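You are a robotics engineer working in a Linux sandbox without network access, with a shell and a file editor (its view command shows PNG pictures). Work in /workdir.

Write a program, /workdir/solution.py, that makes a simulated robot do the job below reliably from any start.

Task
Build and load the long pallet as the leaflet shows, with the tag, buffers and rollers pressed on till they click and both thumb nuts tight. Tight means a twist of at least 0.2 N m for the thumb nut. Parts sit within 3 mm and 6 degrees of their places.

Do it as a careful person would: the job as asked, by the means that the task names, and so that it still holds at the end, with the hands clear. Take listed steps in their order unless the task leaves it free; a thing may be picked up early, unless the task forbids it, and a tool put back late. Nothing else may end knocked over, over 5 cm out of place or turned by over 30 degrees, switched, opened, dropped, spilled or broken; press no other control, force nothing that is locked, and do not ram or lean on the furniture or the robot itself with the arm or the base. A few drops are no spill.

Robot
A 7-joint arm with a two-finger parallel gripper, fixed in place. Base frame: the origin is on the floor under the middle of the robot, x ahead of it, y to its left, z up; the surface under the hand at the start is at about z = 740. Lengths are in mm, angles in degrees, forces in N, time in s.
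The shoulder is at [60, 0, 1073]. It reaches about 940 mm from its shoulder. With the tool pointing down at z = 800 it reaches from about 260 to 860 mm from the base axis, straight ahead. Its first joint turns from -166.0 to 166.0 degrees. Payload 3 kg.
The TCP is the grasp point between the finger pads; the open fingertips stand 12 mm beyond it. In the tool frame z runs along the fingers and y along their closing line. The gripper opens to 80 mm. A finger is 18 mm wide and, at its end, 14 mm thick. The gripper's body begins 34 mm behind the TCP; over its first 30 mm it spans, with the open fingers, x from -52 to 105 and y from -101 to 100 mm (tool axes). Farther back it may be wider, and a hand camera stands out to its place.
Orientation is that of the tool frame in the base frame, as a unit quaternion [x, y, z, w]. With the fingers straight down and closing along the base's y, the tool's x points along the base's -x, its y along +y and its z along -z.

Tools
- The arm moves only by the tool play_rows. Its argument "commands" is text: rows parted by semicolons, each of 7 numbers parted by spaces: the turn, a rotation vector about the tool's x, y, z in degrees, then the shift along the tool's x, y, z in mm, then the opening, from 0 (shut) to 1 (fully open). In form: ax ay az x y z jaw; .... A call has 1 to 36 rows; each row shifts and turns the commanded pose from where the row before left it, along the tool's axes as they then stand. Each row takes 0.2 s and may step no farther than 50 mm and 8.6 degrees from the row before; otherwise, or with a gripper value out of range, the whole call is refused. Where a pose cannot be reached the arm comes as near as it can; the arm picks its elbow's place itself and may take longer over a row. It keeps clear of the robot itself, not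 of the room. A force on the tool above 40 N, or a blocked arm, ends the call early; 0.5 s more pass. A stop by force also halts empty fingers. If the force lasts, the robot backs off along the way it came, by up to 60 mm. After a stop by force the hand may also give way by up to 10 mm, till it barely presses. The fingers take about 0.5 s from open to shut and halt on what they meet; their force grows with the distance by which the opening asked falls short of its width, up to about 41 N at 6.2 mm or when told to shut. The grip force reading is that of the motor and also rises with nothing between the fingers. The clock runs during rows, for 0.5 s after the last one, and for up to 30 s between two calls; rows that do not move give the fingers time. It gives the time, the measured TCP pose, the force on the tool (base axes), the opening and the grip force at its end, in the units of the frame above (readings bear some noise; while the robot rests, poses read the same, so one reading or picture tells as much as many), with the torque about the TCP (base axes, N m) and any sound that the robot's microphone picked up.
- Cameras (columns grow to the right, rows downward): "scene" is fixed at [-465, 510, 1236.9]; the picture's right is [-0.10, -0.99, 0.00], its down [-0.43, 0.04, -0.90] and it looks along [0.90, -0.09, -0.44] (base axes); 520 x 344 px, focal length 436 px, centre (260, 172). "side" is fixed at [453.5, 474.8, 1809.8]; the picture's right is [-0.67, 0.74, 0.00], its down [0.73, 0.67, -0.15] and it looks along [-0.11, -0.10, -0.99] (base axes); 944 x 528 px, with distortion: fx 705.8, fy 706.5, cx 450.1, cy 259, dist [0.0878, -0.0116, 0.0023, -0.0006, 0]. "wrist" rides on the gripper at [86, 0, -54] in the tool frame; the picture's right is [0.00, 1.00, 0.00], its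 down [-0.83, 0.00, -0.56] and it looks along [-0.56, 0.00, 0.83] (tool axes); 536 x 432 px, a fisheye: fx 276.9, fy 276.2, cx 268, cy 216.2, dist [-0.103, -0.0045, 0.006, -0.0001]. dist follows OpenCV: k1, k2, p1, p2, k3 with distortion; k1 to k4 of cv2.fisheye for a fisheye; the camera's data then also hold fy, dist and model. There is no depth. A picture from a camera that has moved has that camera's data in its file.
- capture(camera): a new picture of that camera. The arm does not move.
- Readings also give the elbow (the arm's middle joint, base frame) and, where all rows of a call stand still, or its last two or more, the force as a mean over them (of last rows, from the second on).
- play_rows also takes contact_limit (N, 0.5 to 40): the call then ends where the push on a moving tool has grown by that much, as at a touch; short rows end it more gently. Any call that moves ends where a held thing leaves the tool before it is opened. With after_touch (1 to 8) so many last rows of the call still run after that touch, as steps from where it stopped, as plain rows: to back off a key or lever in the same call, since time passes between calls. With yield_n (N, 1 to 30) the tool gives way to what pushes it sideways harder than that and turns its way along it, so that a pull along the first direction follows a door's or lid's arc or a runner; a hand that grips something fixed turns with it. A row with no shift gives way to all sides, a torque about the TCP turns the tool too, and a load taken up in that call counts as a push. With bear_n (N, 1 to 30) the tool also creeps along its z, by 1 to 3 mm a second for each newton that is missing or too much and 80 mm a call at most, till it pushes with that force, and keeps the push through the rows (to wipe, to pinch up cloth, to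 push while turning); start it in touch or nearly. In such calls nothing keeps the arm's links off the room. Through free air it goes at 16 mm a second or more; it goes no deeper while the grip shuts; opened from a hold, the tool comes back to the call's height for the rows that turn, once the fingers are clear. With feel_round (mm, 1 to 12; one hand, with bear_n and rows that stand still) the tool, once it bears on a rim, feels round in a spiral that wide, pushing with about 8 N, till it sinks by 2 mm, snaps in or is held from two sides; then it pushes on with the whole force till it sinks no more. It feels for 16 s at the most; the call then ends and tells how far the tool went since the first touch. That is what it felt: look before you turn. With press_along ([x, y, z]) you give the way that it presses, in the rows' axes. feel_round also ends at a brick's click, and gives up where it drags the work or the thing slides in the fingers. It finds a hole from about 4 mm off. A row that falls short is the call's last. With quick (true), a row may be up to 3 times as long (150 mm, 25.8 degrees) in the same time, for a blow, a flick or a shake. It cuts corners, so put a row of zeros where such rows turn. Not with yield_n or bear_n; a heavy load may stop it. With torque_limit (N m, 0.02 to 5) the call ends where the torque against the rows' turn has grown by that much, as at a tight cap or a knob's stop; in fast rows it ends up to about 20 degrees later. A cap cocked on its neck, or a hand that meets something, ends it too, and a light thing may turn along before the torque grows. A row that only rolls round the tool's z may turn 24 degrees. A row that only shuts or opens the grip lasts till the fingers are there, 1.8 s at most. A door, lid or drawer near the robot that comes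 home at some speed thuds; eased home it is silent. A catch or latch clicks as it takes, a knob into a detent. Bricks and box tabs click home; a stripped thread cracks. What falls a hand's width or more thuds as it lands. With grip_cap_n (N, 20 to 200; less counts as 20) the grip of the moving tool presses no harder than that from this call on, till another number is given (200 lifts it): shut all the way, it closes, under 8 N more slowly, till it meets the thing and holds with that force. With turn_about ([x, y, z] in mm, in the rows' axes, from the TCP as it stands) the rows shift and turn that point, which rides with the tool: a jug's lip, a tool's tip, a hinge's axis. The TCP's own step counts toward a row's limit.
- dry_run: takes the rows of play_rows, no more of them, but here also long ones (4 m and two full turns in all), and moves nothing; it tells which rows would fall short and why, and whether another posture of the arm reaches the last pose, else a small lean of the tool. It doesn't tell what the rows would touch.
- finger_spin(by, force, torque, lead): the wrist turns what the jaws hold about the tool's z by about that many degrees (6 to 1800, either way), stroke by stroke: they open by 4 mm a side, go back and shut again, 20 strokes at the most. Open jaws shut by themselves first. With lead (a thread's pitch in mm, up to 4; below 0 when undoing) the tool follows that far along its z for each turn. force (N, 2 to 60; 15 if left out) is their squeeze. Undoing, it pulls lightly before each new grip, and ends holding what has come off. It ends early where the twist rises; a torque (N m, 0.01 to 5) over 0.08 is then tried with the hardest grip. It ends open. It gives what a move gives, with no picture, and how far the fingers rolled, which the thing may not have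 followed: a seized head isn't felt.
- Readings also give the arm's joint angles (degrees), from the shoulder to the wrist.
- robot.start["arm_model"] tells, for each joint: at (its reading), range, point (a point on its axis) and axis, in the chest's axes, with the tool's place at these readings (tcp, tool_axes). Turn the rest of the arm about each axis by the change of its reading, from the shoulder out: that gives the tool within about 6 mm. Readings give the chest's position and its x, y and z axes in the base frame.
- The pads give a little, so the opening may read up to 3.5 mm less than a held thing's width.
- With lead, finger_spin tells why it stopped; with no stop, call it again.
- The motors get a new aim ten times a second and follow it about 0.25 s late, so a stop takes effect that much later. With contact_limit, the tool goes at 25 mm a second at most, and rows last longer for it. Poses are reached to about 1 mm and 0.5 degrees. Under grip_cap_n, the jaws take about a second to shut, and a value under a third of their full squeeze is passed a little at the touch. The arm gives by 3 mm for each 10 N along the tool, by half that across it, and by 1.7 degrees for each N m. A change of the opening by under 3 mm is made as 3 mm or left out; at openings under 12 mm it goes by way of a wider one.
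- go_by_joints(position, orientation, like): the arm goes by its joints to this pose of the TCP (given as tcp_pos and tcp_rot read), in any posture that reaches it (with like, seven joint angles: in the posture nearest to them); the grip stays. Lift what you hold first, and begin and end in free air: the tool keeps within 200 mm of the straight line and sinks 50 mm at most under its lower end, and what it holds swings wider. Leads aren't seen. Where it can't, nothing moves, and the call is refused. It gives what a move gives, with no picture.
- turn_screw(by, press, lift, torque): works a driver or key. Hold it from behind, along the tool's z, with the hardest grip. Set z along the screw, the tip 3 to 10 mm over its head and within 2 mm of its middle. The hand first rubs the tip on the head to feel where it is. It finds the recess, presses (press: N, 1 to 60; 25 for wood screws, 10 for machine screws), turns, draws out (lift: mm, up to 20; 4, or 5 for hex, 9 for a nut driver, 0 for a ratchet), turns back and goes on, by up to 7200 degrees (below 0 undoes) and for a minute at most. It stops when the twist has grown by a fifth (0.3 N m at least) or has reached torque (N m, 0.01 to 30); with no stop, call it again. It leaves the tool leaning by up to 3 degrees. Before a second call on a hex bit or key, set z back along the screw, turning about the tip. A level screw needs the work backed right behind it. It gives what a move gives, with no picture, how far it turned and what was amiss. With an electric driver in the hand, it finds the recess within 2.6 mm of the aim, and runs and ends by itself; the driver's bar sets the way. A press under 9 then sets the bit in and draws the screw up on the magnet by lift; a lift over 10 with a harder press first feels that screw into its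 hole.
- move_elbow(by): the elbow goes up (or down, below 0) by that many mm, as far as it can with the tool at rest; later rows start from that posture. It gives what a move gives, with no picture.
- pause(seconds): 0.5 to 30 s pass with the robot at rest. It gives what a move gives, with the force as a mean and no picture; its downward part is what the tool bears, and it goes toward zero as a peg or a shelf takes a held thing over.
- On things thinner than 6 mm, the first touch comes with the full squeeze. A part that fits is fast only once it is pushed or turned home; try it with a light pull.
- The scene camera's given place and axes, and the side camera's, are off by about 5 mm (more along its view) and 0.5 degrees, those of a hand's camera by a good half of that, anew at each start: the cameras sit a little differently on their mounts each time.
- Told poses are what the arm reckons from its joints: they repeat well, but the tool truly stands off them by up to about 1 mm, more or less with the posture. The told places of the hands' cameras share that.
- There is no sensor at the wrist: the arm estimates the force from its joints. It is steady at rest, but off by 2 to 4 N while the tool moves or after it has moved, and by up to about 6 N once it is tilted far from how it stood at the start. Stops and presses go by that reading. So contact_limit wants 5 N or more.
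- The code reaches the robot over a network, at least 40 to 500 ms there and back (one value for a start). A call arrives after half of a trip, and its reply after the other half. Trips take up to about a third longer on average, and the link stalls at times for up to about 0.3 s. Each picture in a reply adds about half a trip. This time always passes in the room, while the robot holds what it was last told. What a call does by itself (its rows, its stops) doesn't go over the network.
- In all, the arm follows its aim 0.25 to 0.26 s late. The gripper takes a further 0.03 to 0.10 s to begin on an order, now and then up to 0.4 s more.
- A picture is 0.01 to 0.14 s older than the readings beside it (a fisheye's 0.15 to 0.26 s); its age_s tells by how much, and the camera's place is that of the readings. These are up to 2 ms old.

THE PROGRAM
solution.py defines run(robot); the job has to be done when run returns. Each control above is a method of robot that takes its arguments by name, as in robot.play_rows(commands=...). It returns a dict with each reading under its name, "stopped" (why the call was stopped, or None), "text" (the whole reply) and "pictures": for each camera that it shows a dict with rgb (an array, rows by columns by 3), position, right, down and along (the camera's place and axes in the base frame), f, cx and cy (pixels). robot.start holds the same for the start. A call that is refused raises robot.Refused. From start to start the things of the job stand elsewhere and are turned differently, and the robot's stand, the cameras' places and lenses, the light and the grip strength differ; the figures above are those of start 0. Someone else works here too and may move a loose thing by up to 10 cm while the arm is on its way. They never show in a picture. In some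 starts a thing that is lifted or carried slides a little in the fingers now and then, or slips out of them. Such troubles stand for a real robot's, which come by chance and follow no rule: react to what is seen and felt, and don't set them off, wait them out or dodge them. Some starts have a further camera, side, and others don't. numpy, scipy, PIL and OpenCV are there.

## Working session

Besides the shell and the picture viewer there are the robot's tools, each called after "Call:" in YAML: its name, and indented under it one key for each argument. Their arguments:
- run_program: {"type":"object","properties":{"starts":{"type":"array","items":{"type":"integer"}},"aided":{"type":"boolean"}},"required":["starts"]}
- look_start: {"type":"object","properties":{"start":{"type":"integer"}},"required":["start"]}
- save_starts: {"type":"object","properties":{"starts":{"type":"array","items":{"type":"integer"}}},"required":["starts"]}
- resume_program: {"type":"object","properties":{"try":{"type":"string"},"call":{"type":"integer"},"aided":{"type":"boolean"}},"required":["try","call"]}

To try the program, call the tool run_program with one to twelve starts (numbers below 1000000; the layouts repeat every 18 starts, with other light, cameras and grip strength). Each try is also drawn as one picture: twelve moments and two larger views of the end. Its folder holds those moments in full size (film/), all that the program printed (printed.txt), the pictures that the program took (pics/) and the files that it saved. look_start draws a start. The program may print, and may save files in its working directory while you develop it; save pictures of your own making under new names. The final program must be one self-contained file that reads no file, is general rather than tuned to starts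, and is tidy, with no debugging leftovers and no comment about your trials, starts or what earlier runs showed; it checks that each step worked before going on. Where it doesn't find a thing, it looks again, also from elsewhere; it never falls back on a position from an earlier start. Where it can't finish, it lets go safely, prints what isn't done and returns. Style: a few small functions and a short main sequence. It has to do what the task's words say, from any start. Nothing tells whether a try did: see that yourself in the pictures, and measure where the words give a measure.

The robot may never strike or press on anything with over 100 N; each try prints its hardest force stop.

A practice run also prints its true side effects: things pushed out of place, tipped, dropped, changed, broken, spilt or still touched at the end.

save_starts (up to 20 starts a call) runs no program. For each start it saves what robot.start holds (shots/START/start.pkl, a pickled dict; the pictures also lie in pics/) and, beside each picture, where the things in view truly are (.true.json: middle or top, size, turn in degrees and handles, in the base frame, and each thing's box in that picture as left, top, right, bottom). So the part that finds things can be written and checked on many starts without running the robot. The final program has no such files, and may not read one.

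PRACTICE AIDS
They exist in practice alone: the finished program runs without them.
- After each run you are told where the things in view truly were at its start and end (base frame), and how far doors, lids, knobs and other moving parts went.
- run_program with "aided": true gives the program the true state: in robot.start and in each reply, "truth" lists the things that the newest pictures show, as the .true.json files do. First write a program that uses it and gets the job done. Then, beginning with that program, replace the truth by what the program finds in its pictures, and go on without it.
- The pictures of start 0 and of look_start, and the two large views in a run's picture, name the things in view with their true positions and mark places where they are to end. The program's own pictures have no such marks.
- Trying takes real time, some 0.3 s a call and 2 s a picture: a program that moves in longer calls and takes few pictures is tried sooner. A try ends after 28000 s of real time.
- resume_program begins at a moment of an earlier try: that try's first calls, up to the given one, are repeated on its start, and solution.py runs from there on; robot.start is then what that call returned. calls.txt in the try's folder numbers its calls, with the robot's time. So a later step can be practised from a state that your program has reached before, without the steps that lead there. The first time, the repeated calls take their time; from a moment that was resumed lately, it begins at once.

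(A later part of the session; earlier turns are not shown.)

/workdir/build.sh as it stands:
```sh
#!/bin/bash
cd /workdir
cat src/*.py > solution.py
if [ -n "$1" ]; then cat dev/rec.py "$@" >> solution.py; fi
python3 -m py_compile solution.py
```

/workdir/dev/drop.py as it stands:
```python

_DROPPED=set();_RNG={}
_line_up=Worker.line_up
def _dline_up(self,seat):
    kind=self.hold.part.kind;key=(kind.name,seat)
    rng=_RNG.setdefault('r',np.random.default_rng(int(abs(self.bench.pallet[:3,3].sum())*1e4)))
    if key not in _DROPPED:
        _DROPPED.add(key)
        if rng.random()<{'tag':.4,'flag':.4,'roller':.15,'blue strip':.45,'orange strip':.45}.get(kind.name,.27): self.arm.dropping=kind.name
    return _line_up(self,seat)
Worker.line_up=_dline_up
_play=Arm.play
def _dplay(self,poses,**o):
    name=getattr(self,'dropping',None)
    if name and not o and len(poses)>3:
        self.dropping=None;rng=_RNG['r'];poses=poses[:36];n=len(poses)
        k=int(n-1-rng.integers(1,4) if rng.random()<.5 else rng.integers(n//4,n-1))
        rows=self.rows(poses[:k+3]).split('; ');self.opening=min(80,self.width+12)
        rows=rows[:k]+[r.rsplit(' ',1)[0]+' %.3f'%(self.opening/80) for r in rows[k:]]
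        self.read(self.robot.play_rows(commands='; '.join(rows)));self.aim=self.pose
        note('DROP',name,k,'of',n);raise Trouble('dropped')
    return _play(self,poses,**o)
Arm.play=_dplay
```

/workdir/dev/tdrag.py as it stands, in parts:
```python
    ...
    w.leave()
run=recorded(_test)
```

Call:
run_program:
  starts: [101,102,103,104,105,106,107,108,109,110,111,112]

```text
start 101: the program ran to its end; ended at 1032 s after 439 calls; force stops 0; side effects: none; picture: runs/021_start101/film.png
truly, at the start (base frame, mm): dowel pin middle [571.0, 296.0, 765.0], turned -45.0 degrees; nest block middle [350.0, 689.0, 756.0], turned -43.0 degrees; terminal strip middle [251.0, 590.0, 756.0], turned -48.0 degrees; dowel pin middle [610.0, 257.0, 765.0], turned -45.0 degrees; nest block middle [301.0, 529.0, 756.0], turned 46.0 degrees; terminal strip middle [295.0, 394.0, 754.0], turned -16.0 degrees; sensor flag middle [608.0, 163.0, 768.0], turned -45.0 degrees; corner roller middle [614.0, 380.0, 755.0], turned -50.0 degrees; corner roller middle [697.0, 343.0, 755.0], turned -45.0 degrees; corner roller middle [528.0, 197.0, 755.0], turned -119.0 degrees; corner roller middle [592.0, 344.0, 755.0], turned 84.0 degrees; end buffer middle [497.0, 255.0, 757.0], turned 121.0 degrees; thumb nut middle [742.0, 297.0, 756.0], turned -45.0 degrees; end buffer middle [455.0, 281.0, 757.0], turned -160.0 degrees; thumb nut middle [729.0, 237.0, 756.0], turned -10.0 degrees; data tag middle [656.0, 211.0, 758.0], turned -45.0 degrees
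truly, at the end (base frame, mm): dowel pin middle [417.0, 490.0, 773.0], turned -26.0 degrees; nest block middle [502.0, 487.0, 774.0], turned -45.0 degrees; terminal strip middle [461.0, 445.0, 785.0], turned -45.0 degrees; dowel pin middle [458.0, 531.0, 773.0], turned -4.0 degrees; nest block middle [461.0, 446.0, 774.0], turned 135.0 degrees; terminal strip middle [501.0, 487.0, 785.0], turned -45.0 degrees; sensor flag middle [410.0, 453.0, 785.0], turned 135.0 degrees; corner roller middle [526.0, 351.0, 775.0], turned -34.0 degrees; corner roller middle [436.0, 583.0, 775.0], turned -8.0 degrees; corner roller middle [597.0, 421.0, 775.0], turned -99.0 degrees; corner roller middle [365.0, 512.0, 775.0], turned 70.0 degrees; end buffer middle [395.0, 553.0, 775.0], turned 134.0 degrees; thumb nut middle [545.0, 443.0, 785.0], turned -48.0 degrees; end buffer middle [567.0, 380.0, 775.0], turned 135.0 degrees; thumb nut middle [504.0, 402.0, 785.0], turned -6.0 degrees; data tag middle [415.0, 533.0, 767.0], turned 0.0 degrees
The pallet is built and loaded.

start 102: the program ran to its end; ended at 1212 s after 509 calls; force stops 0; side effects: none; picture: runs/021_start102/film.png
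truly, at the start (base frame, mm): dowel pin middle [571.0, 296.0, 765.0], turned -45.0 degrees; nest block middle [350.0, 689.0, 756.0], turned -44.0 degrees; terminal strip middle [251.0, 590.0, 756.0], turned -48.0 degrees; dowel pin middle [610.0, 257.0, 765.0], turned -45.0 degrees; nest block middle [299.0, 639.0, 756.0], turned -47.0 degrees; terminal strip middle [223.0, 521.0, 756.0], turned 174.0 degrees; sensor flag middle [608.0, 163.0, 768.0], turned -45.0 degrees; corner roller middle [424.0, 318.0, 755.0], turned 67.0 degrees; corner roller middle [545.0, 534.0, 755.0], turned -42.0 degrees; corner roller middle [691.0, 381.0, 755.0], turned -5.0 degrees; corner roller middle [464.0, 270.0, 755.0], turned 55.0 degrees; end buffer middle [517.0, 282.0, 757.0], turned 137.0 degrees; thumb nut middle [670.0, 300.0, 756.0], turned 47.0 degrees; end buffer middle [558.0, 237.0, 757.0], turned -152.0 degrees; thumb nut middle [714.0, 101.0, 748.0], turned -138.0 degrees; data tag middle [656.0, 211.0, 758.0], turned -45.0 degrees
truly, at the end (base frame, mm): dowel pin middle [416.0, 490.0, 773.0], turned -29.0 degrees; nest block middle [460.0, 446.0, 774.0], turned -45.0 degrees; terminal strip middle [460.0, 446.0, 785.0], turned -45.0 degrees; dowel pin middle [458.0, 531.0, 773.0], turned -21.0 degrees; nest block middle [501.0, 486.0, 774.0], turned -45.0 degrees; terminal strip middle [501.0, 487.0, 785.0], turned 135.0 degrees; sensor flag middle [410.0, 452.0, 785.0], turned -45.0 degrees; corner roller middle [596.0, 421.0, 775.0], turned 63.0 degrees; corner roller middle [525.0, 350.0, 775.0], turned -57.0 degrees; corner roller middle [436.0, 583.0, 775.0], turned 25.0 degrees; corner roller middle [365.0, 512.0, 775.0], turned 80.0 degrees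; end buffer middle [395.0, 553.0, 775.0], turned -45.0 degrees; thumb nut middle [504.0, 402.0, 785.0], turned 55.0 degrees; end buffer middle [566.0, 380.0, 775.0], turned 135.0 degrees; thumb nut middle [545.0, 443.0, 785.0], turned -124.0 degrees; data tag middle [414.0, 533.0, 767.0], turned 3.0 degrees
The pallet is built and loaded.

start 103: the program ran to its end; ended at 1195 s after 502 calls; force stops 0; side effects: none; picture: runs/021_start103/film.png
truly, at the start (base frame, mm): dowel pin middle [571.0, 366.0, 765.0], turned -45.0 degrees; nest block middle [374.0, 764.0, 756.0], turned 138.0 degrees; terminal strip middle [251.0, 661.0, 756.0], turned -48.0 degrees; dowel pin middle [610.0, 327.0, 765.0], turned -45.0 degrees; nest block middle [328.0, 707.0, 756.0], turned -44.0 degrees; terminal strip middle [291.0, 460.0, 753.0], turned -29.0 degrees; sensor flag middle [608.0, 233.0, 768.0], turned -45.0 degrees; corner roller middle [697.0, 403.0, 755.0], turned -68.0 degrees; corner roller middle [564.0, 590.0, 755.0], turned -54.0 degrees; corner roller middle [592.0, 398.0, 755.0], turned 15.0 degrees; corner roller middle [654.0, 371.0, 755.0], turned -45.0 degrees; end buffer middle [499.0, 358.0, 757.0], turned -96.0 degrees; thumb nut middle [764.0, 351.0, 756.0], turned 101.0 degrees; end buffer middle [534.0, 310.0, 757.0], turned 169.0 degrees; thumb nut middle [566.0, 193.0, 753.0], turned -45.0 degrees; data tag middle [656.0, 281.0, 758.0], turned -45.0 degrees
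truly, at the end (base frame, mm): dowel pin middle [457.0, 601.0, 773.0], turned -22.0 degrees; nest block middle [460.0, 516.0, 774.0], turned 135.0 degrees; terminal strip middle [460.0, 515.0, 785.0], turned -45.0 degrees; dowel pin middle [416.0, 560.0, 773.0], turned -20.0 degrees; nest block middle [501.0, 557.0, 774.0], turned -45.0 degrees; terminal strip middle [501.0, 557.0, 785.0], turned -45.0 degrees; sensor flag middle [410.0, 523.0, 785.0], turned -45.0 degrees; corner roller middle [435.0, 653.0, 775.0], turned -44.0 degrees; corner roller middle [365.0, 582.0, 775.0], turned -51.0 degrees; corner roller middle [525.0, 421.0, 775.0], turned 16.0 degrees; corner roller middle [596.0, 491.0, 775.0], turned -28.0 degrees; end buffer middle [394.0, 623.0, 775.0], turned -45.0 degrees; thumb nut middle [545.0, 513.0, 785.0], turned 101.0 degrees; end buffer middle [566.0, 450.0, 775.0], turned 135.0 degrees; thumb nut middle [504.0, 472.0, 785.0], turned -61.0 degrees; data tag middle [414.0, 603.0, 767.0], turned 2.0 degrees
The pallet is built and loaded.

start 104: the program ran to its end; ended at 1132 s after 441 calls; force stops 0; side effects: none; picture: runs/021_start104/film.png
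truly, at the start (base frame, mm): dowel pin middle [571.0, 437.0, 765.0], turned -45.0 degrees; nest block middle [350.0, 831.0, 756.0], turned -44.0 degrees; terminal strip middle [136.0, 678.0, 748.0], turned -43.0 degrees; dowel pin middle [610.0, 398.0, 765.0], turned -45.0 degrees; nest block middle [299.0, 780.0, 756.0], turned -47.0 degrees; terminal strip middle [246.0, 624.0, 756.0], turned 180.0 degrees; sensor flag middle [608.0, 304.0, 768.0], turned -45.0 degrees; corner roller middle [496.0, 416.0, 755.0], turned 65.0 degrees; corner roller middle [663.0, 505.0, 755.0], turned -132.0 degrees; corner roller middle [409.0, 465.0, 755.0], turned 92.0 degrees; corner roller middle [541.0, 325.0, 755.0], turned 102.0 degrees; end buffer middle [696.0, 475.0, 757.0], turned -61.0 degrees; thumb nut middle [773.0, 456.0, 756.0], turned -29.0 degrees; end buffer middle [581.0, 375.0, 757.0], turned 73.0 degrees; thumb nut middle [714.0, 368.0, 756.0], turned -42.0 degrees; data tag middle [656.0, 352.0, 758.0], turned -45.0 degrees
truly, at the end (base frame, mm): dowel pin middle [458.0, 672.0, 773.0], turned -20.0 degrees; nest block middle [460.0, 588.0, 774.0], turned -45.0 degrees; terminal strip middle [461.0, 588.0, 785.0], turned -45.0 degrees; dowel pin middle [416.0, 632.0, 773.0], turned -20.0 degrees; nest block middle [502.0, 628.0, 774.0], turned -45.0 degrees; terminal strip middle [501.0, 628.0, 785.0], turned 135.0 degrees; sensor flag middle [410.0, 594.0, 785.0], turned -45.0 degrees; corner roller middle [436.0, 724.0, 775.0], turned 86.0 degrees; corner roller middle [526.0, 492.0, 775.0], turned -123.0 degrees; corner roller middle [365.0, 654.0, 775.0], turned 100.0 degrees; corner roller middle [597.0, 562.0, 775.0], turned 112.0 degrees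; end buffer middle [567.0, 521.0, 775.0], turned -45.0 degrees; thumb nut middle [504.0, 543.0, 785.0], turned -29.0 degrees; end buffer middle [395.0, 694.0, 775.0], turned 135.0 degrees; thumb nut middle [545.0, 584.0, 785.0], turned -38.0 degrees; data tag middle [415.0, 675.0, 767.0], turned 13.0 degrees
The pallet is built and loaded.

start 105: the program ran to its end; ended at 1457 s after 604 calls; force stops 0; side effects: none; picture: runs/021_start105/film.png
truly, at the start (base frame, mm): dowel pin middle [607.0, 331.0, 765.0], turned -45.0 degrees; nest block middle [385.0, 725.0, 756.0], turned -44.0 degrees; terminal strip middle [272.0, 549.0, 756.0], turned -66.0 degrees; dowel pin middle [646.0, 292.0, 765.0], turned -45.0 degrees; nest block middle [334.0, 674.0, 756.0], turned -47.0 degrees; terminal strip middle [177.0, 623.0, 756.0], turned 118.0 degrees; sensor flag middle [643.0, 198.0, 768.0], turned -45.0 degrees; corner roller middle [693.0, 417.0, 755.0], turned -45.0 degrees; corner roller middle [561.0, 312.0, 755.0], turned 114.0 degrees; corner roller middle [624.0, 360.0, 755.0], turned 69.0 degrees; corner roller middle [677.0, 313.0, 755.0], turned -85.0 degrees; end buffer middle [519.0, 339.0, 757.0], turned 137.0 degrees; thumb nut middle [774.0, 301.0, 756.0], turned -48.0 degrees; end buffer middle [617.0, 271.0, 757.0], turned -121.0 degrees; thumb nut middle [593.0, 149.0, 748.0], turned 170.0 degrees; data tag middle [692.0, 246.0, 758.0], turned -45.0 degrees
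truly, at the end (base frame, mm): dowel pin middle [492.0, 566.0, 773.0], turned -23.0 degrees; nest block middle [496.0, 482.0, 774.0], turned -45.0 degrees; terminal strip middle [495.0, 482.0, 785.0], turned -45.0 degrees; dowel pin middle [452.0, 526.0, 773.0], turned -25.0 degrees; nest block middle [536.0, 523.0, 774.0], turned -45.0 degrees; terminal strip middle [536.0, 523.0, 785.0], turned 135.0 degrees; sensor flag middle [445.0, 488.0, 785.0], turned 135.0 degrees; corner roller middle [400.0, 547.0, 775.0], turned -25.0 degrees; corner roller middle [631.0, 456.0, 775.0], turned 122.0 degrees; corner roller middle [560.0, 386.0, 775.0], turned 76.0 degrees; corner roller middle [471.0, 618.0, 775.0], turned -62.0 degrees; end buffer middle [602.0, 415.0, 775.0], turned 135.0 degrees; thumb nut middle [580.0, 478.0, 785.0], turned -45.0 degrees; end buffer middle [430.0, 588.0, 775.0], turned -45.0 degrees; thumb nut middle [539.0, 437.0, 785.0], turned -177.0 degrees; data tag middle [450.0, 568.0, 767.0], turned -49.0 degrees
The pallet is built and loaded.

start 106: the program ran to its end; ended at 1102 s after 420 calls; force stops 0; side effects: none; picture: runs/021_start106/film.png
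truly, at the start (base frame, mm): dowel pin middle [430.0, 366.0, 765.0], turned -45.0 degrees; nest block middle [209.0, 760.0, 756.0], turned -43.0 degrees; terminal strip middle [112.0, 569.0, 756.0], turned -174.0 degrees; dowel pin middle [469.0, 327.0, 765.0], turned -45.0 degrees; nest block middle [100.0, 776.0, 756.0], turned -40.0 degrees; terminal strip middle [131.0, 487.0, 754.0], turned -141.0 degrees; sensor flag middle [467.0, 233.0, 768.0], turned -45.0 degrees; corner roller middle [516.0, 453.0, 755.0], turned -45.0 degrees; corner roller middle [348.0, 331.0, 755.0], turned 128.0 degrees; corner roller middle [511.0, 501.0, 755.0], turned -18.0 degrees; corner roller middle [477.0, 397.0, 755.0], turned -111.0 degrees; end buffer middle [269.0, 385.0, 757.0], turned 129.0 degrees; thumb nut middle [415.0, 209.0, 749.0], turned 45.0 degrees; end buffer middle [421.0, 279.0, 757.0], turned -45.0 degrees; thumb nut middle [573.0, 149.0, 748.0], turned 32.0 degrees; data tag middle [515.0, 281.0, 758.0], turned -45.0 degrees
truly, at the end (base frame, mm): dowel pin middle [316.0, 602.0, 773.0], turned -22.0 degrees; nest block middle [319.0, 517.0, 774.0], turned -45.0 degrees; terminal strip middle [319.0, 517.0, 785.0], turned 135.0 degrees; dowel pin middle [275.0, 561.0, 773.0], turned -15.0 degrees; nest block middle [360.0, 557.0, 774.0], turned -45.0 degrees; terminal strip middle [359.0, 557.0, 785.0], turned -45.0 degrees; sensor flag middle [268.0, 523.0, 785.0], turned -45.0 degrees; corner roller middle [455.0, 492.0, 775.0], turned -63.0 degrees; corner roller middle [294.0, 653.0, 775.0], turned 155.0 degrees; corner roller middle [384.0, 421.0, 775.0], turned -12.0 degrees; corner roller middle [223.0, 583.0, 775.0], turned -106.0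 degrees; end buffer middle [253.0, 624.0, 775.0], turned 134.0 degrees; thumb nut middle [362.0, 473.0, 785.0], turned 45.0 degrees; end buffer middle [425.0, 451.0, 775.0], turned -45.0 degrees; thumb nut middle [404.0, 514.0, 785.0], turned 43.0 degrees; data tag middle [273.0, 604.0, 767.0], turned -7.0 degrees
The pallet is built and loaded.

start 107: the program ran to its end; ended at 1097 s after 415 calls; force stops 0; side effects: none; picture: runs/021_start107/film.png
truly, at the start (base frame, mm): dowel pin middle [571.0, 366.0, 765.0], turned -45.0 degrees; nest block middle [350.0, 760.0, 756.0], turned -44.0 degrees; terminal strip middle [267.0, 518.0, 756.0], turned -107.0 degrees; dowel pin middle [610.0, 327.0, 765.0], turned -45.0 degrees; nest block middle [299.0, 709.0, 756.0], turned -47.0 degrees; terminal strip middle [246.0, 629.0, 756.0], turned -125.0 degrees; sensor flag middle [608.0, 233.0, 768.0], turned -45.0 degrees; corner roller middle [573.0, 578.0, 755.0], turned 133.0 degrees; corner roller middle [697.0, 414.0, 755.0], turned -45.0 degrees; corner roller middle [472.0, 355.0, 755.0], turned 162.0 degrees; corner roller middle [621.0, 399.0, 755.0], turned 177.0 degrees; end buffer middle [523.0, 318.0, 757.0], turned -45.0 degrees; thumb nut middle [735.0, 351.0, 756.0], turned 65.0 degrees; end buffer middle [562.0, 279.0, 757.0], turned -45.0 degrees; thumb nut middle [763.0, 200.0, 748.0], turned -9.0 degrees; data tag middle [656.0, 281.0, 758.0], turned -45.0 degrees
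truly, at the end (base frame, mm): dowel pin middle [417.0, 561.0, 773.0], turned -23.0 degrees; nest block middle [460.0, 517.0, 774.0], turned -45.0 degrees; terminal strip middle [461.0, 517.0, 785.0], turned -45.0 degrees; dowel pin middle [458.0, 602.0, 773.0], turned -14.0 degrees; nest block middle [501.0, 558.0, 774.0], turned -45.0 degrees; terminal strip middle [502.0, 558.0, 785.0], turned -45.0 degrees; sensor flag middle [410.0, 523.0, 785.0], turned -45.0 degrees; corner roller middle [526.0, 421.0, 775.0], turned 137.0 degrees; corner roller middle [436.0, 653.0, 775.0], turned 8.0 degrees; corner roller middle [597.0, 492.0, 775.0], turned 160.0 degrees; corner roller middle [365.0, 583.0, 775.0], turned -156.0 degrees; end buffer middle [395.0, 624.0, 775.0], turned -45.0 degrees; thumb nut middle [545.0, 514.0, 785.0], turned 65.0 degrees; end buffer middle [567.0, 451.0, 775.0], turned -45.0 degrees; thumb nut middle [504.0, 473.0, 785.0], turned 0.0 degrees; data tag middle [415.0, 604.0, 767.0], turned 11.0 degrees
The pallet is built and loaded.

start 108: the program ran to its end; ended at 1156 s after 475 calls; force stops 0; side effects: none; picture: runs/021_start108/film.png
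truly, at the start (base frame, mm): dowel pin middle [501.0, 296.0, 765.0], turned -45.0 degrees; nest block middle [279.0, 689.0, 756.0], turned -44.0 degrees; terminal strip middle [211.0, 442.0, 756.0], turned 5.0 degrees; dowel pin middle [540.0, 257.0, 765.0], turned -45.0 degrees; nest block middle [187.0, 680.0, 756.0], turned -30.0 degrees; terminal strip middle [99.0, 564.0, 756.0], turned 15.0 degrees; sensor flag middle [537.0, 163.0, 768.0], turned -45.0 degrees; corner roller middle [309.0, 366.0, 755.0], turned -7.0 degrees; corner roller middle [569.0, 358.0, 755.0], turned 57.0 degrees; corner roller middle [582.0, 286.0, 755.0], turned 52.0 degrees; corner roller middle [599.0, 415.0, 755.0], turned -26.0 degrees; end buffer middle [410.0, 245.0, 757.0], turned 87.0 degrees; thumb nut middle [682.0, 350.0, 753.0], turned 153.0 degrees; end buffer middle [490.0, 251.0, 757.0], turned 70.0 degrees; thumb nut middle [643.0, 115.0, 748.0], turned -28.0 degrees; data tag middle [585.0, 211.0, 758.0], turned -45.0 degrees
truly, at the end (base frame, mm): dowel pin middle [346.0, 490.0, 773.0], turned -15.0 degrees; nest block middle [389.0, 446.0, 774.0], turned -45.0 degrees; terminal strip middle [389.0, 446.0, 785.0], turned -45.0 degrees; dowel pin middle [387.0, 531.0, 773.0], turned -25.0 degrees; nest block middle [431.0, 486.0, 774.0], turned -45.0 degrees; terminal strip middle [431.0, 487.0, 785.0], turned -45.0 degrees; sensor flag middle [339.0, 452.0, 785.0], turned -45.0 degrees; corner roller middle [365.0, 582.0, 775.0], turned -1.0 degrees; corner roller middle [455.0, 350.0, 775.0], turned 62.0 degrees; corner roller middle [294.0, 512.0, 775.0], turned 95.0 degrees; corner roller middle [526.0, 421.0, 775.0], turned 2.0 degrees; end buffer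 middle [324.0, 553.0, 775.0], turned 135.0 degrees; thumb nut middle [433.0, 402.0, 785.0], turned 121.0 degrees; end buffer middle [496.0, 380.0, 775.0], turned 135.0 degrees; thumb nut middle [474.0, 443.0, 785.0], turned -12.0 degrees; data tag middle [344.0, 533.0, 767.0], turned -3.0 degrees
The pallet is built and loaded.

start 109: the program ran to its end; ended at 1021 s after 410 calls; force stops 0; side effects: none; picture: runs/021_start109/film.png
truly, at the start (base frame, mm): dowel pin middle [536.0, 331.0, 765.0], turned -45.0 degrees; nest block middle [315.0, 725.0, 756.0], turned -44.0 degrees; terminal strip middle [97.0, 605.0, 756.0], turned 18.0 degrees; dowel pin middle [575.0, 292.0, 765.0], turned -45.0 degrees; nest block middle [264.0, 674.0, 756.0], turned -47.0 degrees; terminal strip middle [188.0, 487.0, 752.0], turned -26.0 degrees; sensor flag middle [573.0, 198.0, 768.0], turned -45.0 degrees; corner roller middle [587.0, 369.0, 755.0], turned -31.0 degrees; corner roller middle [667.0, 400.0, 755.0], turned -7.0 degrees; corner roller middle [353.0, 390.0, 755.0], turned 134.0 degrees; corner roller middle [619.0, 336.0, 755.0], turned -45.0 degrees; end buffer middle [530.0, 273.0, 757.0], turned 36.0 degrees; thumb nut middle [708.0, 361.0, 756.0], turned -87.0 degrees; end buffer middle [460.0, 318.0, 757.0], turned 141.0 degrees; thumb nut middle [678.0, 198.0, 748.0], turned 118.0 degrees; data tag middle [621.0, 246.0, 758.0], turned -45.0 degrees
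truly, at the end (base frame, mm): dowel pin middle [381.0, 525.0, 773.0], turned -17.0 degrees; nest block middle [424.0, 482.0, 774.0], turned -45.0 degrees; terminal strip middle [425.0, 482.0, 785.0], turned -45.0 degrees; dowel pin middle [423.0, 566.0, 773.0], turned -17.0 degrees; nest block middle [467.0, 522.0, 774.0], turned -45.0 degrees; terminal strip middle [467.0, 522.0, 785.0], turned -45.0 degrees; sensor flag middle [375.0, 488.0, 785.0], turned 135.0 degrees; corner roller middle [490.0, 386.0, 775.0], turned -20.0 degrees; corner roller middle [561.0, 456.0, 775.0], turned 1.0 degrees; corner roller middle [400.0, 618.0, 775.0], turned 129.0 degrees; corner roller middle [330.0, 547.0, 775.0], turned -13.0 degrees; end buffer middle [359.0, 588.0, 775.0], turned 135.0 degrees; thumb nut middle [510.0, 478.0, 785.0], turned -80.0 degrees; end buffer middle [531.0, 415.0, 775.0], turned 135.0 degrees; thumb nut middle [469.0, 437.0, 785.0], turned 123.0 degrees; data tag middle [379.0, 569.0, 767.0], turned 13.0 degrees
The pallet is built and loaded.

start 110: the program ran to its end; ended at 1122 s after 460 calls; force stops 0; side effects: none; picture: runs/021_start110/film.png
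truly, at the start (base frame, mm): dowel pin middle [465.0, 402.0, 765.0], turned -45.0 degrees; nest block middle [244.0, 795.0, 756.0], turned -44.0 degrees; terminal strip middle [179.0, 661.0, 756.0], turned -31.0 degrees; dowel pin middle [504.0, 363.0, 765.0], turned -45.0 degrees; nest block middle [193.0, 745.0, 756.0], turned -47.0 degrees; terminal strip middle [53.0, 634.0, 754.0], turned 32.0 degrees; sensor flag middle [502.0, 269.0, 768.0], turned -45.0 degrees; corner roller middle [448.0, 367.0, 755.0], turned -117.0 degrees; corner roller middle [590.0, 449.0, 755.0], turned -45.0 degrees; corner roller middle [446.0, 634.0, 755.0], turned -40.0 degrees; corner roller middle [554.0, 431.0, 755.0], turned -25.0 degrees; end buffer middle [499.0, 452.0, 757.0], turned -165.0 degrees; thumb nut middle [651.0, 432.0, 756.0], turned 122.0 degrees; end buffer middle [414.0, 322.0, 757.0], turned 76.0 degrees; thumb nut middle [638.0, 295.0, 748.0], turned 53.0 degrees; data tag middle [550.0, 317.0, 758.0], turned -45.0 degrees
truly, at the end (base frame, mm): dowel pin middle [310.0, 596.0, 773.0], turned -20.0 degrees; nest block middle [355.0, 552.0, 774.0], turned -45.0 degrees; terminal strip middle [354.0, 552.0, 785.0], turned -45.0 degrees; dowel pin middle [352.0, 637.0, 773.0], turned -27.0 degrees; nest block middle [395.0, 593.0, 774.0], turned -46.0 degrees; terminal strip middle [395.0, 593.0, 785.0], turned 135.0 degrees; sensor flag middle [303.0, 558.0, 785.0], turned -45.0 degrees; corner roller middle [419.0, 456.0, 775.0], turned -128.0 degrees; corner roller middle [490.0, 527.0, 775.0], turned -24.0 degrees; corner roller middle [330.0, 689.0, 775.0], turned -28.0 degrees; corner roller middle [259.0, 618.0, 775.0], turned -4.0 degrees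; end buffer middle [460.0, 486.0, 775.0], turned 134.0 degrees; thumb nut middle [439.0, 549.0, 785.0], turned 112.0 degrees; end buffer middle [288.0, 659.0, 775.0], turned 135.0 degrees; thumb nut middle [397.0, 508.0, 785.0], turned 55.0 degrees; data tag middle [308.0, 639.0, 767.0], turned -6.0 degrees
The pallet is built and loaded.

start 111: the program ran to its end; ended at 1166 s after 419 calls; force stops 0; side effects: none; picture: runs/021_start111/film.png
truly, at the start (base frame, mm): nest block middle [209.0, 760.0, 756.0], turned -44.0 degrees; terminal strip middle [110.0, 661.0, 756.0], turned -48.0 degrees; nest block middle [158.0, 709.0, 756.0], turned -47.0 degrees; terminal strip middle [-1.0, 641.0, 756.0], turned 122.0 degrees; sensor flag middle [467.0, 233.0, 768.0], turned -45.0 degrees; corner roller middle [434.0, 410.0, 755.0], turned 22.0 degrees; corner roller middle [572.0, 431.0, 755.0], turned 161.0 degrees; corner roller middle [353.0, 346.0, 755.0], turned -51.0 degrees; corner roller middle [521.0, 441.0, 755.0], turned -141.0 degrees; end buffer middle [532.0, 482.0, 757.0], turned -127.0 degrees; thumb nut middle [631.0, 365.0, 756.0], turned 141.0 degrees; end buffer middle [383.0, 310.0, 757.0], turned 10.0 degrees; thumb nut middle [537.0, 165.0, 748.0], turned -134.0 degrees; data tag middle [515.0, 281.0, 758.0], turned -45.0 degrees; long pallet plate middle [339.0, 537.0, 769.0], turned -45.0 degrees; pallet kit board middle [315.0, 513.0, 751.0], turned -45.0 degrees
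truly, at the end (base frame, mm): dowel pin middle [275.0, 560.0, 773.0], turned -30.0 degrees; nest block middle [319.0, 516.0, 774.0], turned -45.0 degrees; terminal strip middle [319.0, 517.0, 785.0], turned -45.0 degrees; dowel pin middle [316.0, 601.0, 773.0], turned -19.0 degrees; nest block middle [360.0, 557.0, 774.0], turned -45.0 degrees; terminal strip middle [360.0, 556.0, 785.0], turned 135.0 degrees; sensor flag middle [269.0, 522.0, 785.0], turned -45.0 degrees; corner roller middle [384.0, 420.0, 775.0], turned -3.0 degrees; corner roller middle [224.0, 582.0, 775.0], turned -167.0 degrees; corner roller middle [295.0, 653.0, 775.0], turned -30.0 degrees; corner roller middle [455.0, 491.0, 775.0], turned -135.0 degrees; end buffer middle [254.0, 623.0, 775.0], turned -45.0 degrees; thumb nut middle [363.0, 472.0, 785.0], turned 136.0 degrees; end buffer middle [426.0, 450.0, 775.0], turned -45.0 degrees; thumb nut middle [404.0, 513.0, 785.0], turned -120.0 degrees; data tag middle [273.0, 603.0, 767.0], turned 1.0 degrees
The pallet is built and loaded.

start 112: the program ran to its end; ended at 1370 s after 548 calls; force stops 0; side effects: none; picture: runs/021_start112/film.png
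truly, at the start (base frame, mm): dowel pin middle [501.0, 437.0, 765.0], turned -45.0 degrees; nest block middle [279.0, 831.0, 756.0], turned -44.0 degrees; terminal strip middle [180.0, 732.0, 756.0], turned -48.0 degrees; dowel pin middle [540.0, 398.0, 765.0], turned -45.0 degrees; nest block middle [228.0, 780.0, 756.0], turned -47.0 degrees; terminal strip middle [181.0, 591.0, 755.0], turned 89.0 degrees; sensor flag middle [537.0, 304.0, 768.0], turned -45.0 degrees; corner roller middle [582.0, 500.0, 755.0], turned -43.0 degrees; corner roller middle [422.0, 400.0, 755.0], turned -112.0 degrees; corner roller middle [344.0, 468.0, 755.0], turned 123.0 degrees; corner roller middle [545.0, 453.0, 755.0], turned -102.0 degrees; end buffer middle [587.0, 564.0, 757.0], turned 41.0 degrees; thumb nut middle [694.0, 402.0, 756.0], turned -31.0 degrees; end buffer middle [470.0, 326.0, 757.0], turned 149.0 degrees; thumb nut middle [511.0, 248.0, 753.0], turned 137.0 degrees; data tag middle [585.0, 352.0, 758.0], turned -45.0 degrees
truly, at the end (base frame, mm): dowel pin middle [387.0, 672.0, 773.0], turned -26.0 degrees; nest block middle [389.0, 587.0, 774.0], turned -45.0 degrees; terminal strip middle [389.0, 587.0, 785.0], turned -45.0 degrees; dowel pin middle [346.0, 631.0, 773.0], turned -19.0 degrees; nest block middle [431.0, 628.0, 774.0], turned -45.0 degrees; terminal strip middle [431.0, 628.0, 785.0], turned 135.0 degrees; sensor flag middle [339.0, 594.0, 785.0], turned -45.0 degrees; corner roller middle [294.0, 654.0, 775.0], turned 9.0 degrees; corner roller middle [526.0, 562.0, 775.0], turned -116.0 degrees; corner roller middle [365.0, 724.0, 775.0], turned 123.0 degrees; corner roller middle [455.0, 492.0, 775.0], turned -98.0 degrees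; end buffer middle [324.0, 694.0, 775.0], turned 134.0 degrees; thumb nut middle [474.0, 584.0, 785.0], turned -17.0 degrees; end buffer middle [496.0, 521.0, 775.0], turned 135.0 degrees; thumb nut middle [433.0, 543.0, 785.0], turned 124.0 degrees; data tag middle [344.0, 675.0, 767.0], turned -8.0 degrees
The pallet is built and loaded.
```

View /workdir/runs/021_start105/film.png

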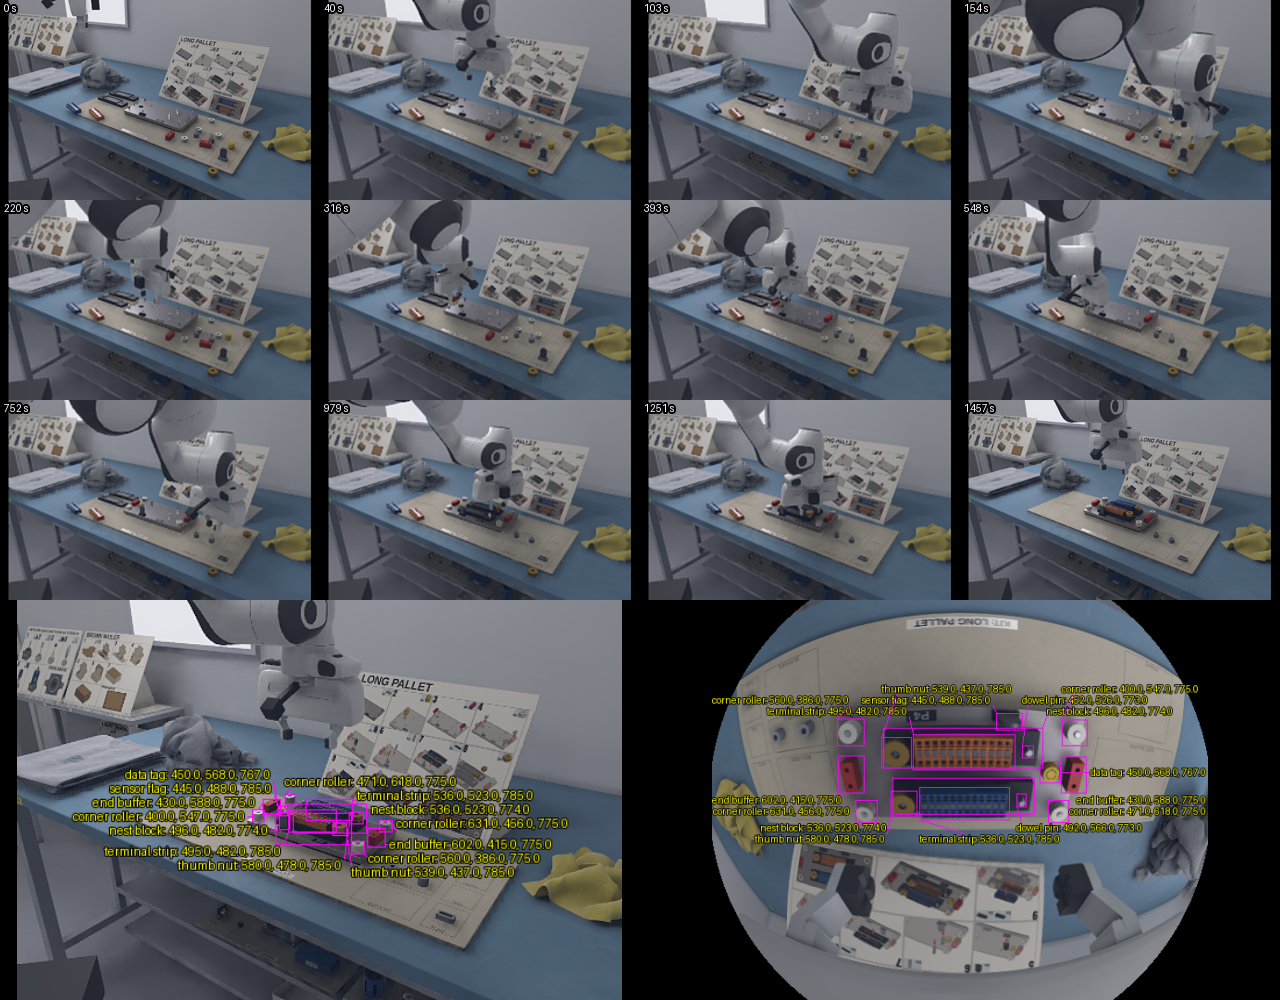

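```bash
cd /workdir; cp solution.py tmp/solution_021.py; ls runs/021_start105 runs/021_start105/film; head -5 runs/021_start105/calls.txt; ls runs/021_start105/pics | tail -3
```

```text
runs/021_start105:
calls.txt
film
film.png
pics
printed.txt
solution.py

runs/021_start105/film:
00_0s.png
01_40s.png
02_103s.png
03_154s.png
04_220s.png
05_316s.png
06_393s.png
07_548s.png
08_752s.png
09_979s.png
10_1251s.png
11_1457s.png
1 0.2 s capture
2 5.1 s play_rows
3 5.6 s capture
4 9.5 s play_rows
5 9.9 s capture
655_wrist.png
657_wrist.json
657_wrist.png
```

```bash
cd /workdir; grep -l crack runs/*/notes.txt | head; cat dev/nospin.py dev/layout.py | head -30; ./build.sh dev/snap.py dev/trace.py dev/drop.py dev/nospin.py dev/layout.py dev/tdrag.py; python3 -c "import solution"
```

```text
def tighten(worker,nut): return True
run=snapped(recorded(run))

_LAY={0: [(99, 564), (187, 680), (211, 442), (279, 689), (410, 245), (490, 251), (643, 115), (682, 350)], 1: [(97, 605), (188, 487), (264, 674), (315, 725), (460, 318), (530, 273), (678, 198), (708, 361)], 2: [(53, 634), (179, 661), (193, 745), (244, 795), (414, 322), (499, 452), (638, 295), (651, 432)], 3: [(-1, 641), (110, 661), (158, 709), (209, 760), (383, 310), (532, 482), (537, 165), (631, 365)], 4: [(180, 732), (181, 591), (228, 780), (279, 831), (470, 326), (511, 248), (587, 564), (694, 402)], 5: [(127, 641), (252, 559), (339, 729), (367, 777), (490, 317), (562, 279), (566, 213), (690, 190)], 6: [(91, 627), (169, 551), (193, 745), (255, 794), (411, 310), (437, 354), (456, 238), (627, 209)], 7: [(-50, 640), (50, 501), (87, 709), (138, 760), (330, 279), (407, 392), (516, 254), (547, 327)], 8: [(81, 681), (158, 539), (228, 709), (279, 760), (435, 327), (491, 279), (557, 191), (679, 399)], 9: [(211, 690), (288, 543), (330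, 689), (385, 795), (431, 441), (530, 418), (712, 200), (754, 405)], 10: [(86, 763), (177, 629), (228, 780), (279, 831), (351, 472), (468, 413), (635, 253), (657, 456)], 11: [(251, 590), (295, 394), (301, 529), (350, 689), (455, 281), (497, 255), (729, 237), (742, 297)], 12: [(223, 521), (251, 590), (299, 639), (350, 689), (517, 282), (558, 237), (670, 300), (714, 101)], 13: [(251, 661), (291, 460), (328, 707), (374, 764), (499, 358), (534, 310), (566, 193), (764, 351)], 14: [(136, 678), (246, 624), (299, 780), (350, 831), (581, 375), (696, 475), (714, 368), (773, 456)], 15: [(177, 623), (272, 549), (334, 674), (385, 725), (519, 339), (593, 149), (617, 271), (774, 301)], 16: [(100, 776), (112, 569), (131, 487), (209, 760), (269, 385), (415, 209), (421, 279), (573, 149)], 17: [(246, 629), (267, 518), (299, 709), (350, 760), (523, 318), (562, 279), (735, 351), (763, 200)]}
def layout_of(robot):
    P=np.array([t['centre'][:2] for t in robot.start['truth'] if any(k in t['name'] for k in ('block','nut','strip','buffer'))])
    return min(_LAY,key=lambda i:norm(P[:,None]-np.array(_LAY[i]),axis=2).min(1).sum())
```

```bash
cd /workdir; sed -i 's/^run=recorded(_test)/run=_test/' dev/tdrag.py; ./build.sh dev/snap.py dev/trace.py dev/drop.py dev/layout.py dev/tdrag.py dev/nospin.py; python3 -c "import solution"; tail -4 solution.py
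```

```text
    w.leave()
run=_test
def tighten(worker,nut): return True
run=snapped(recorded(run))
```

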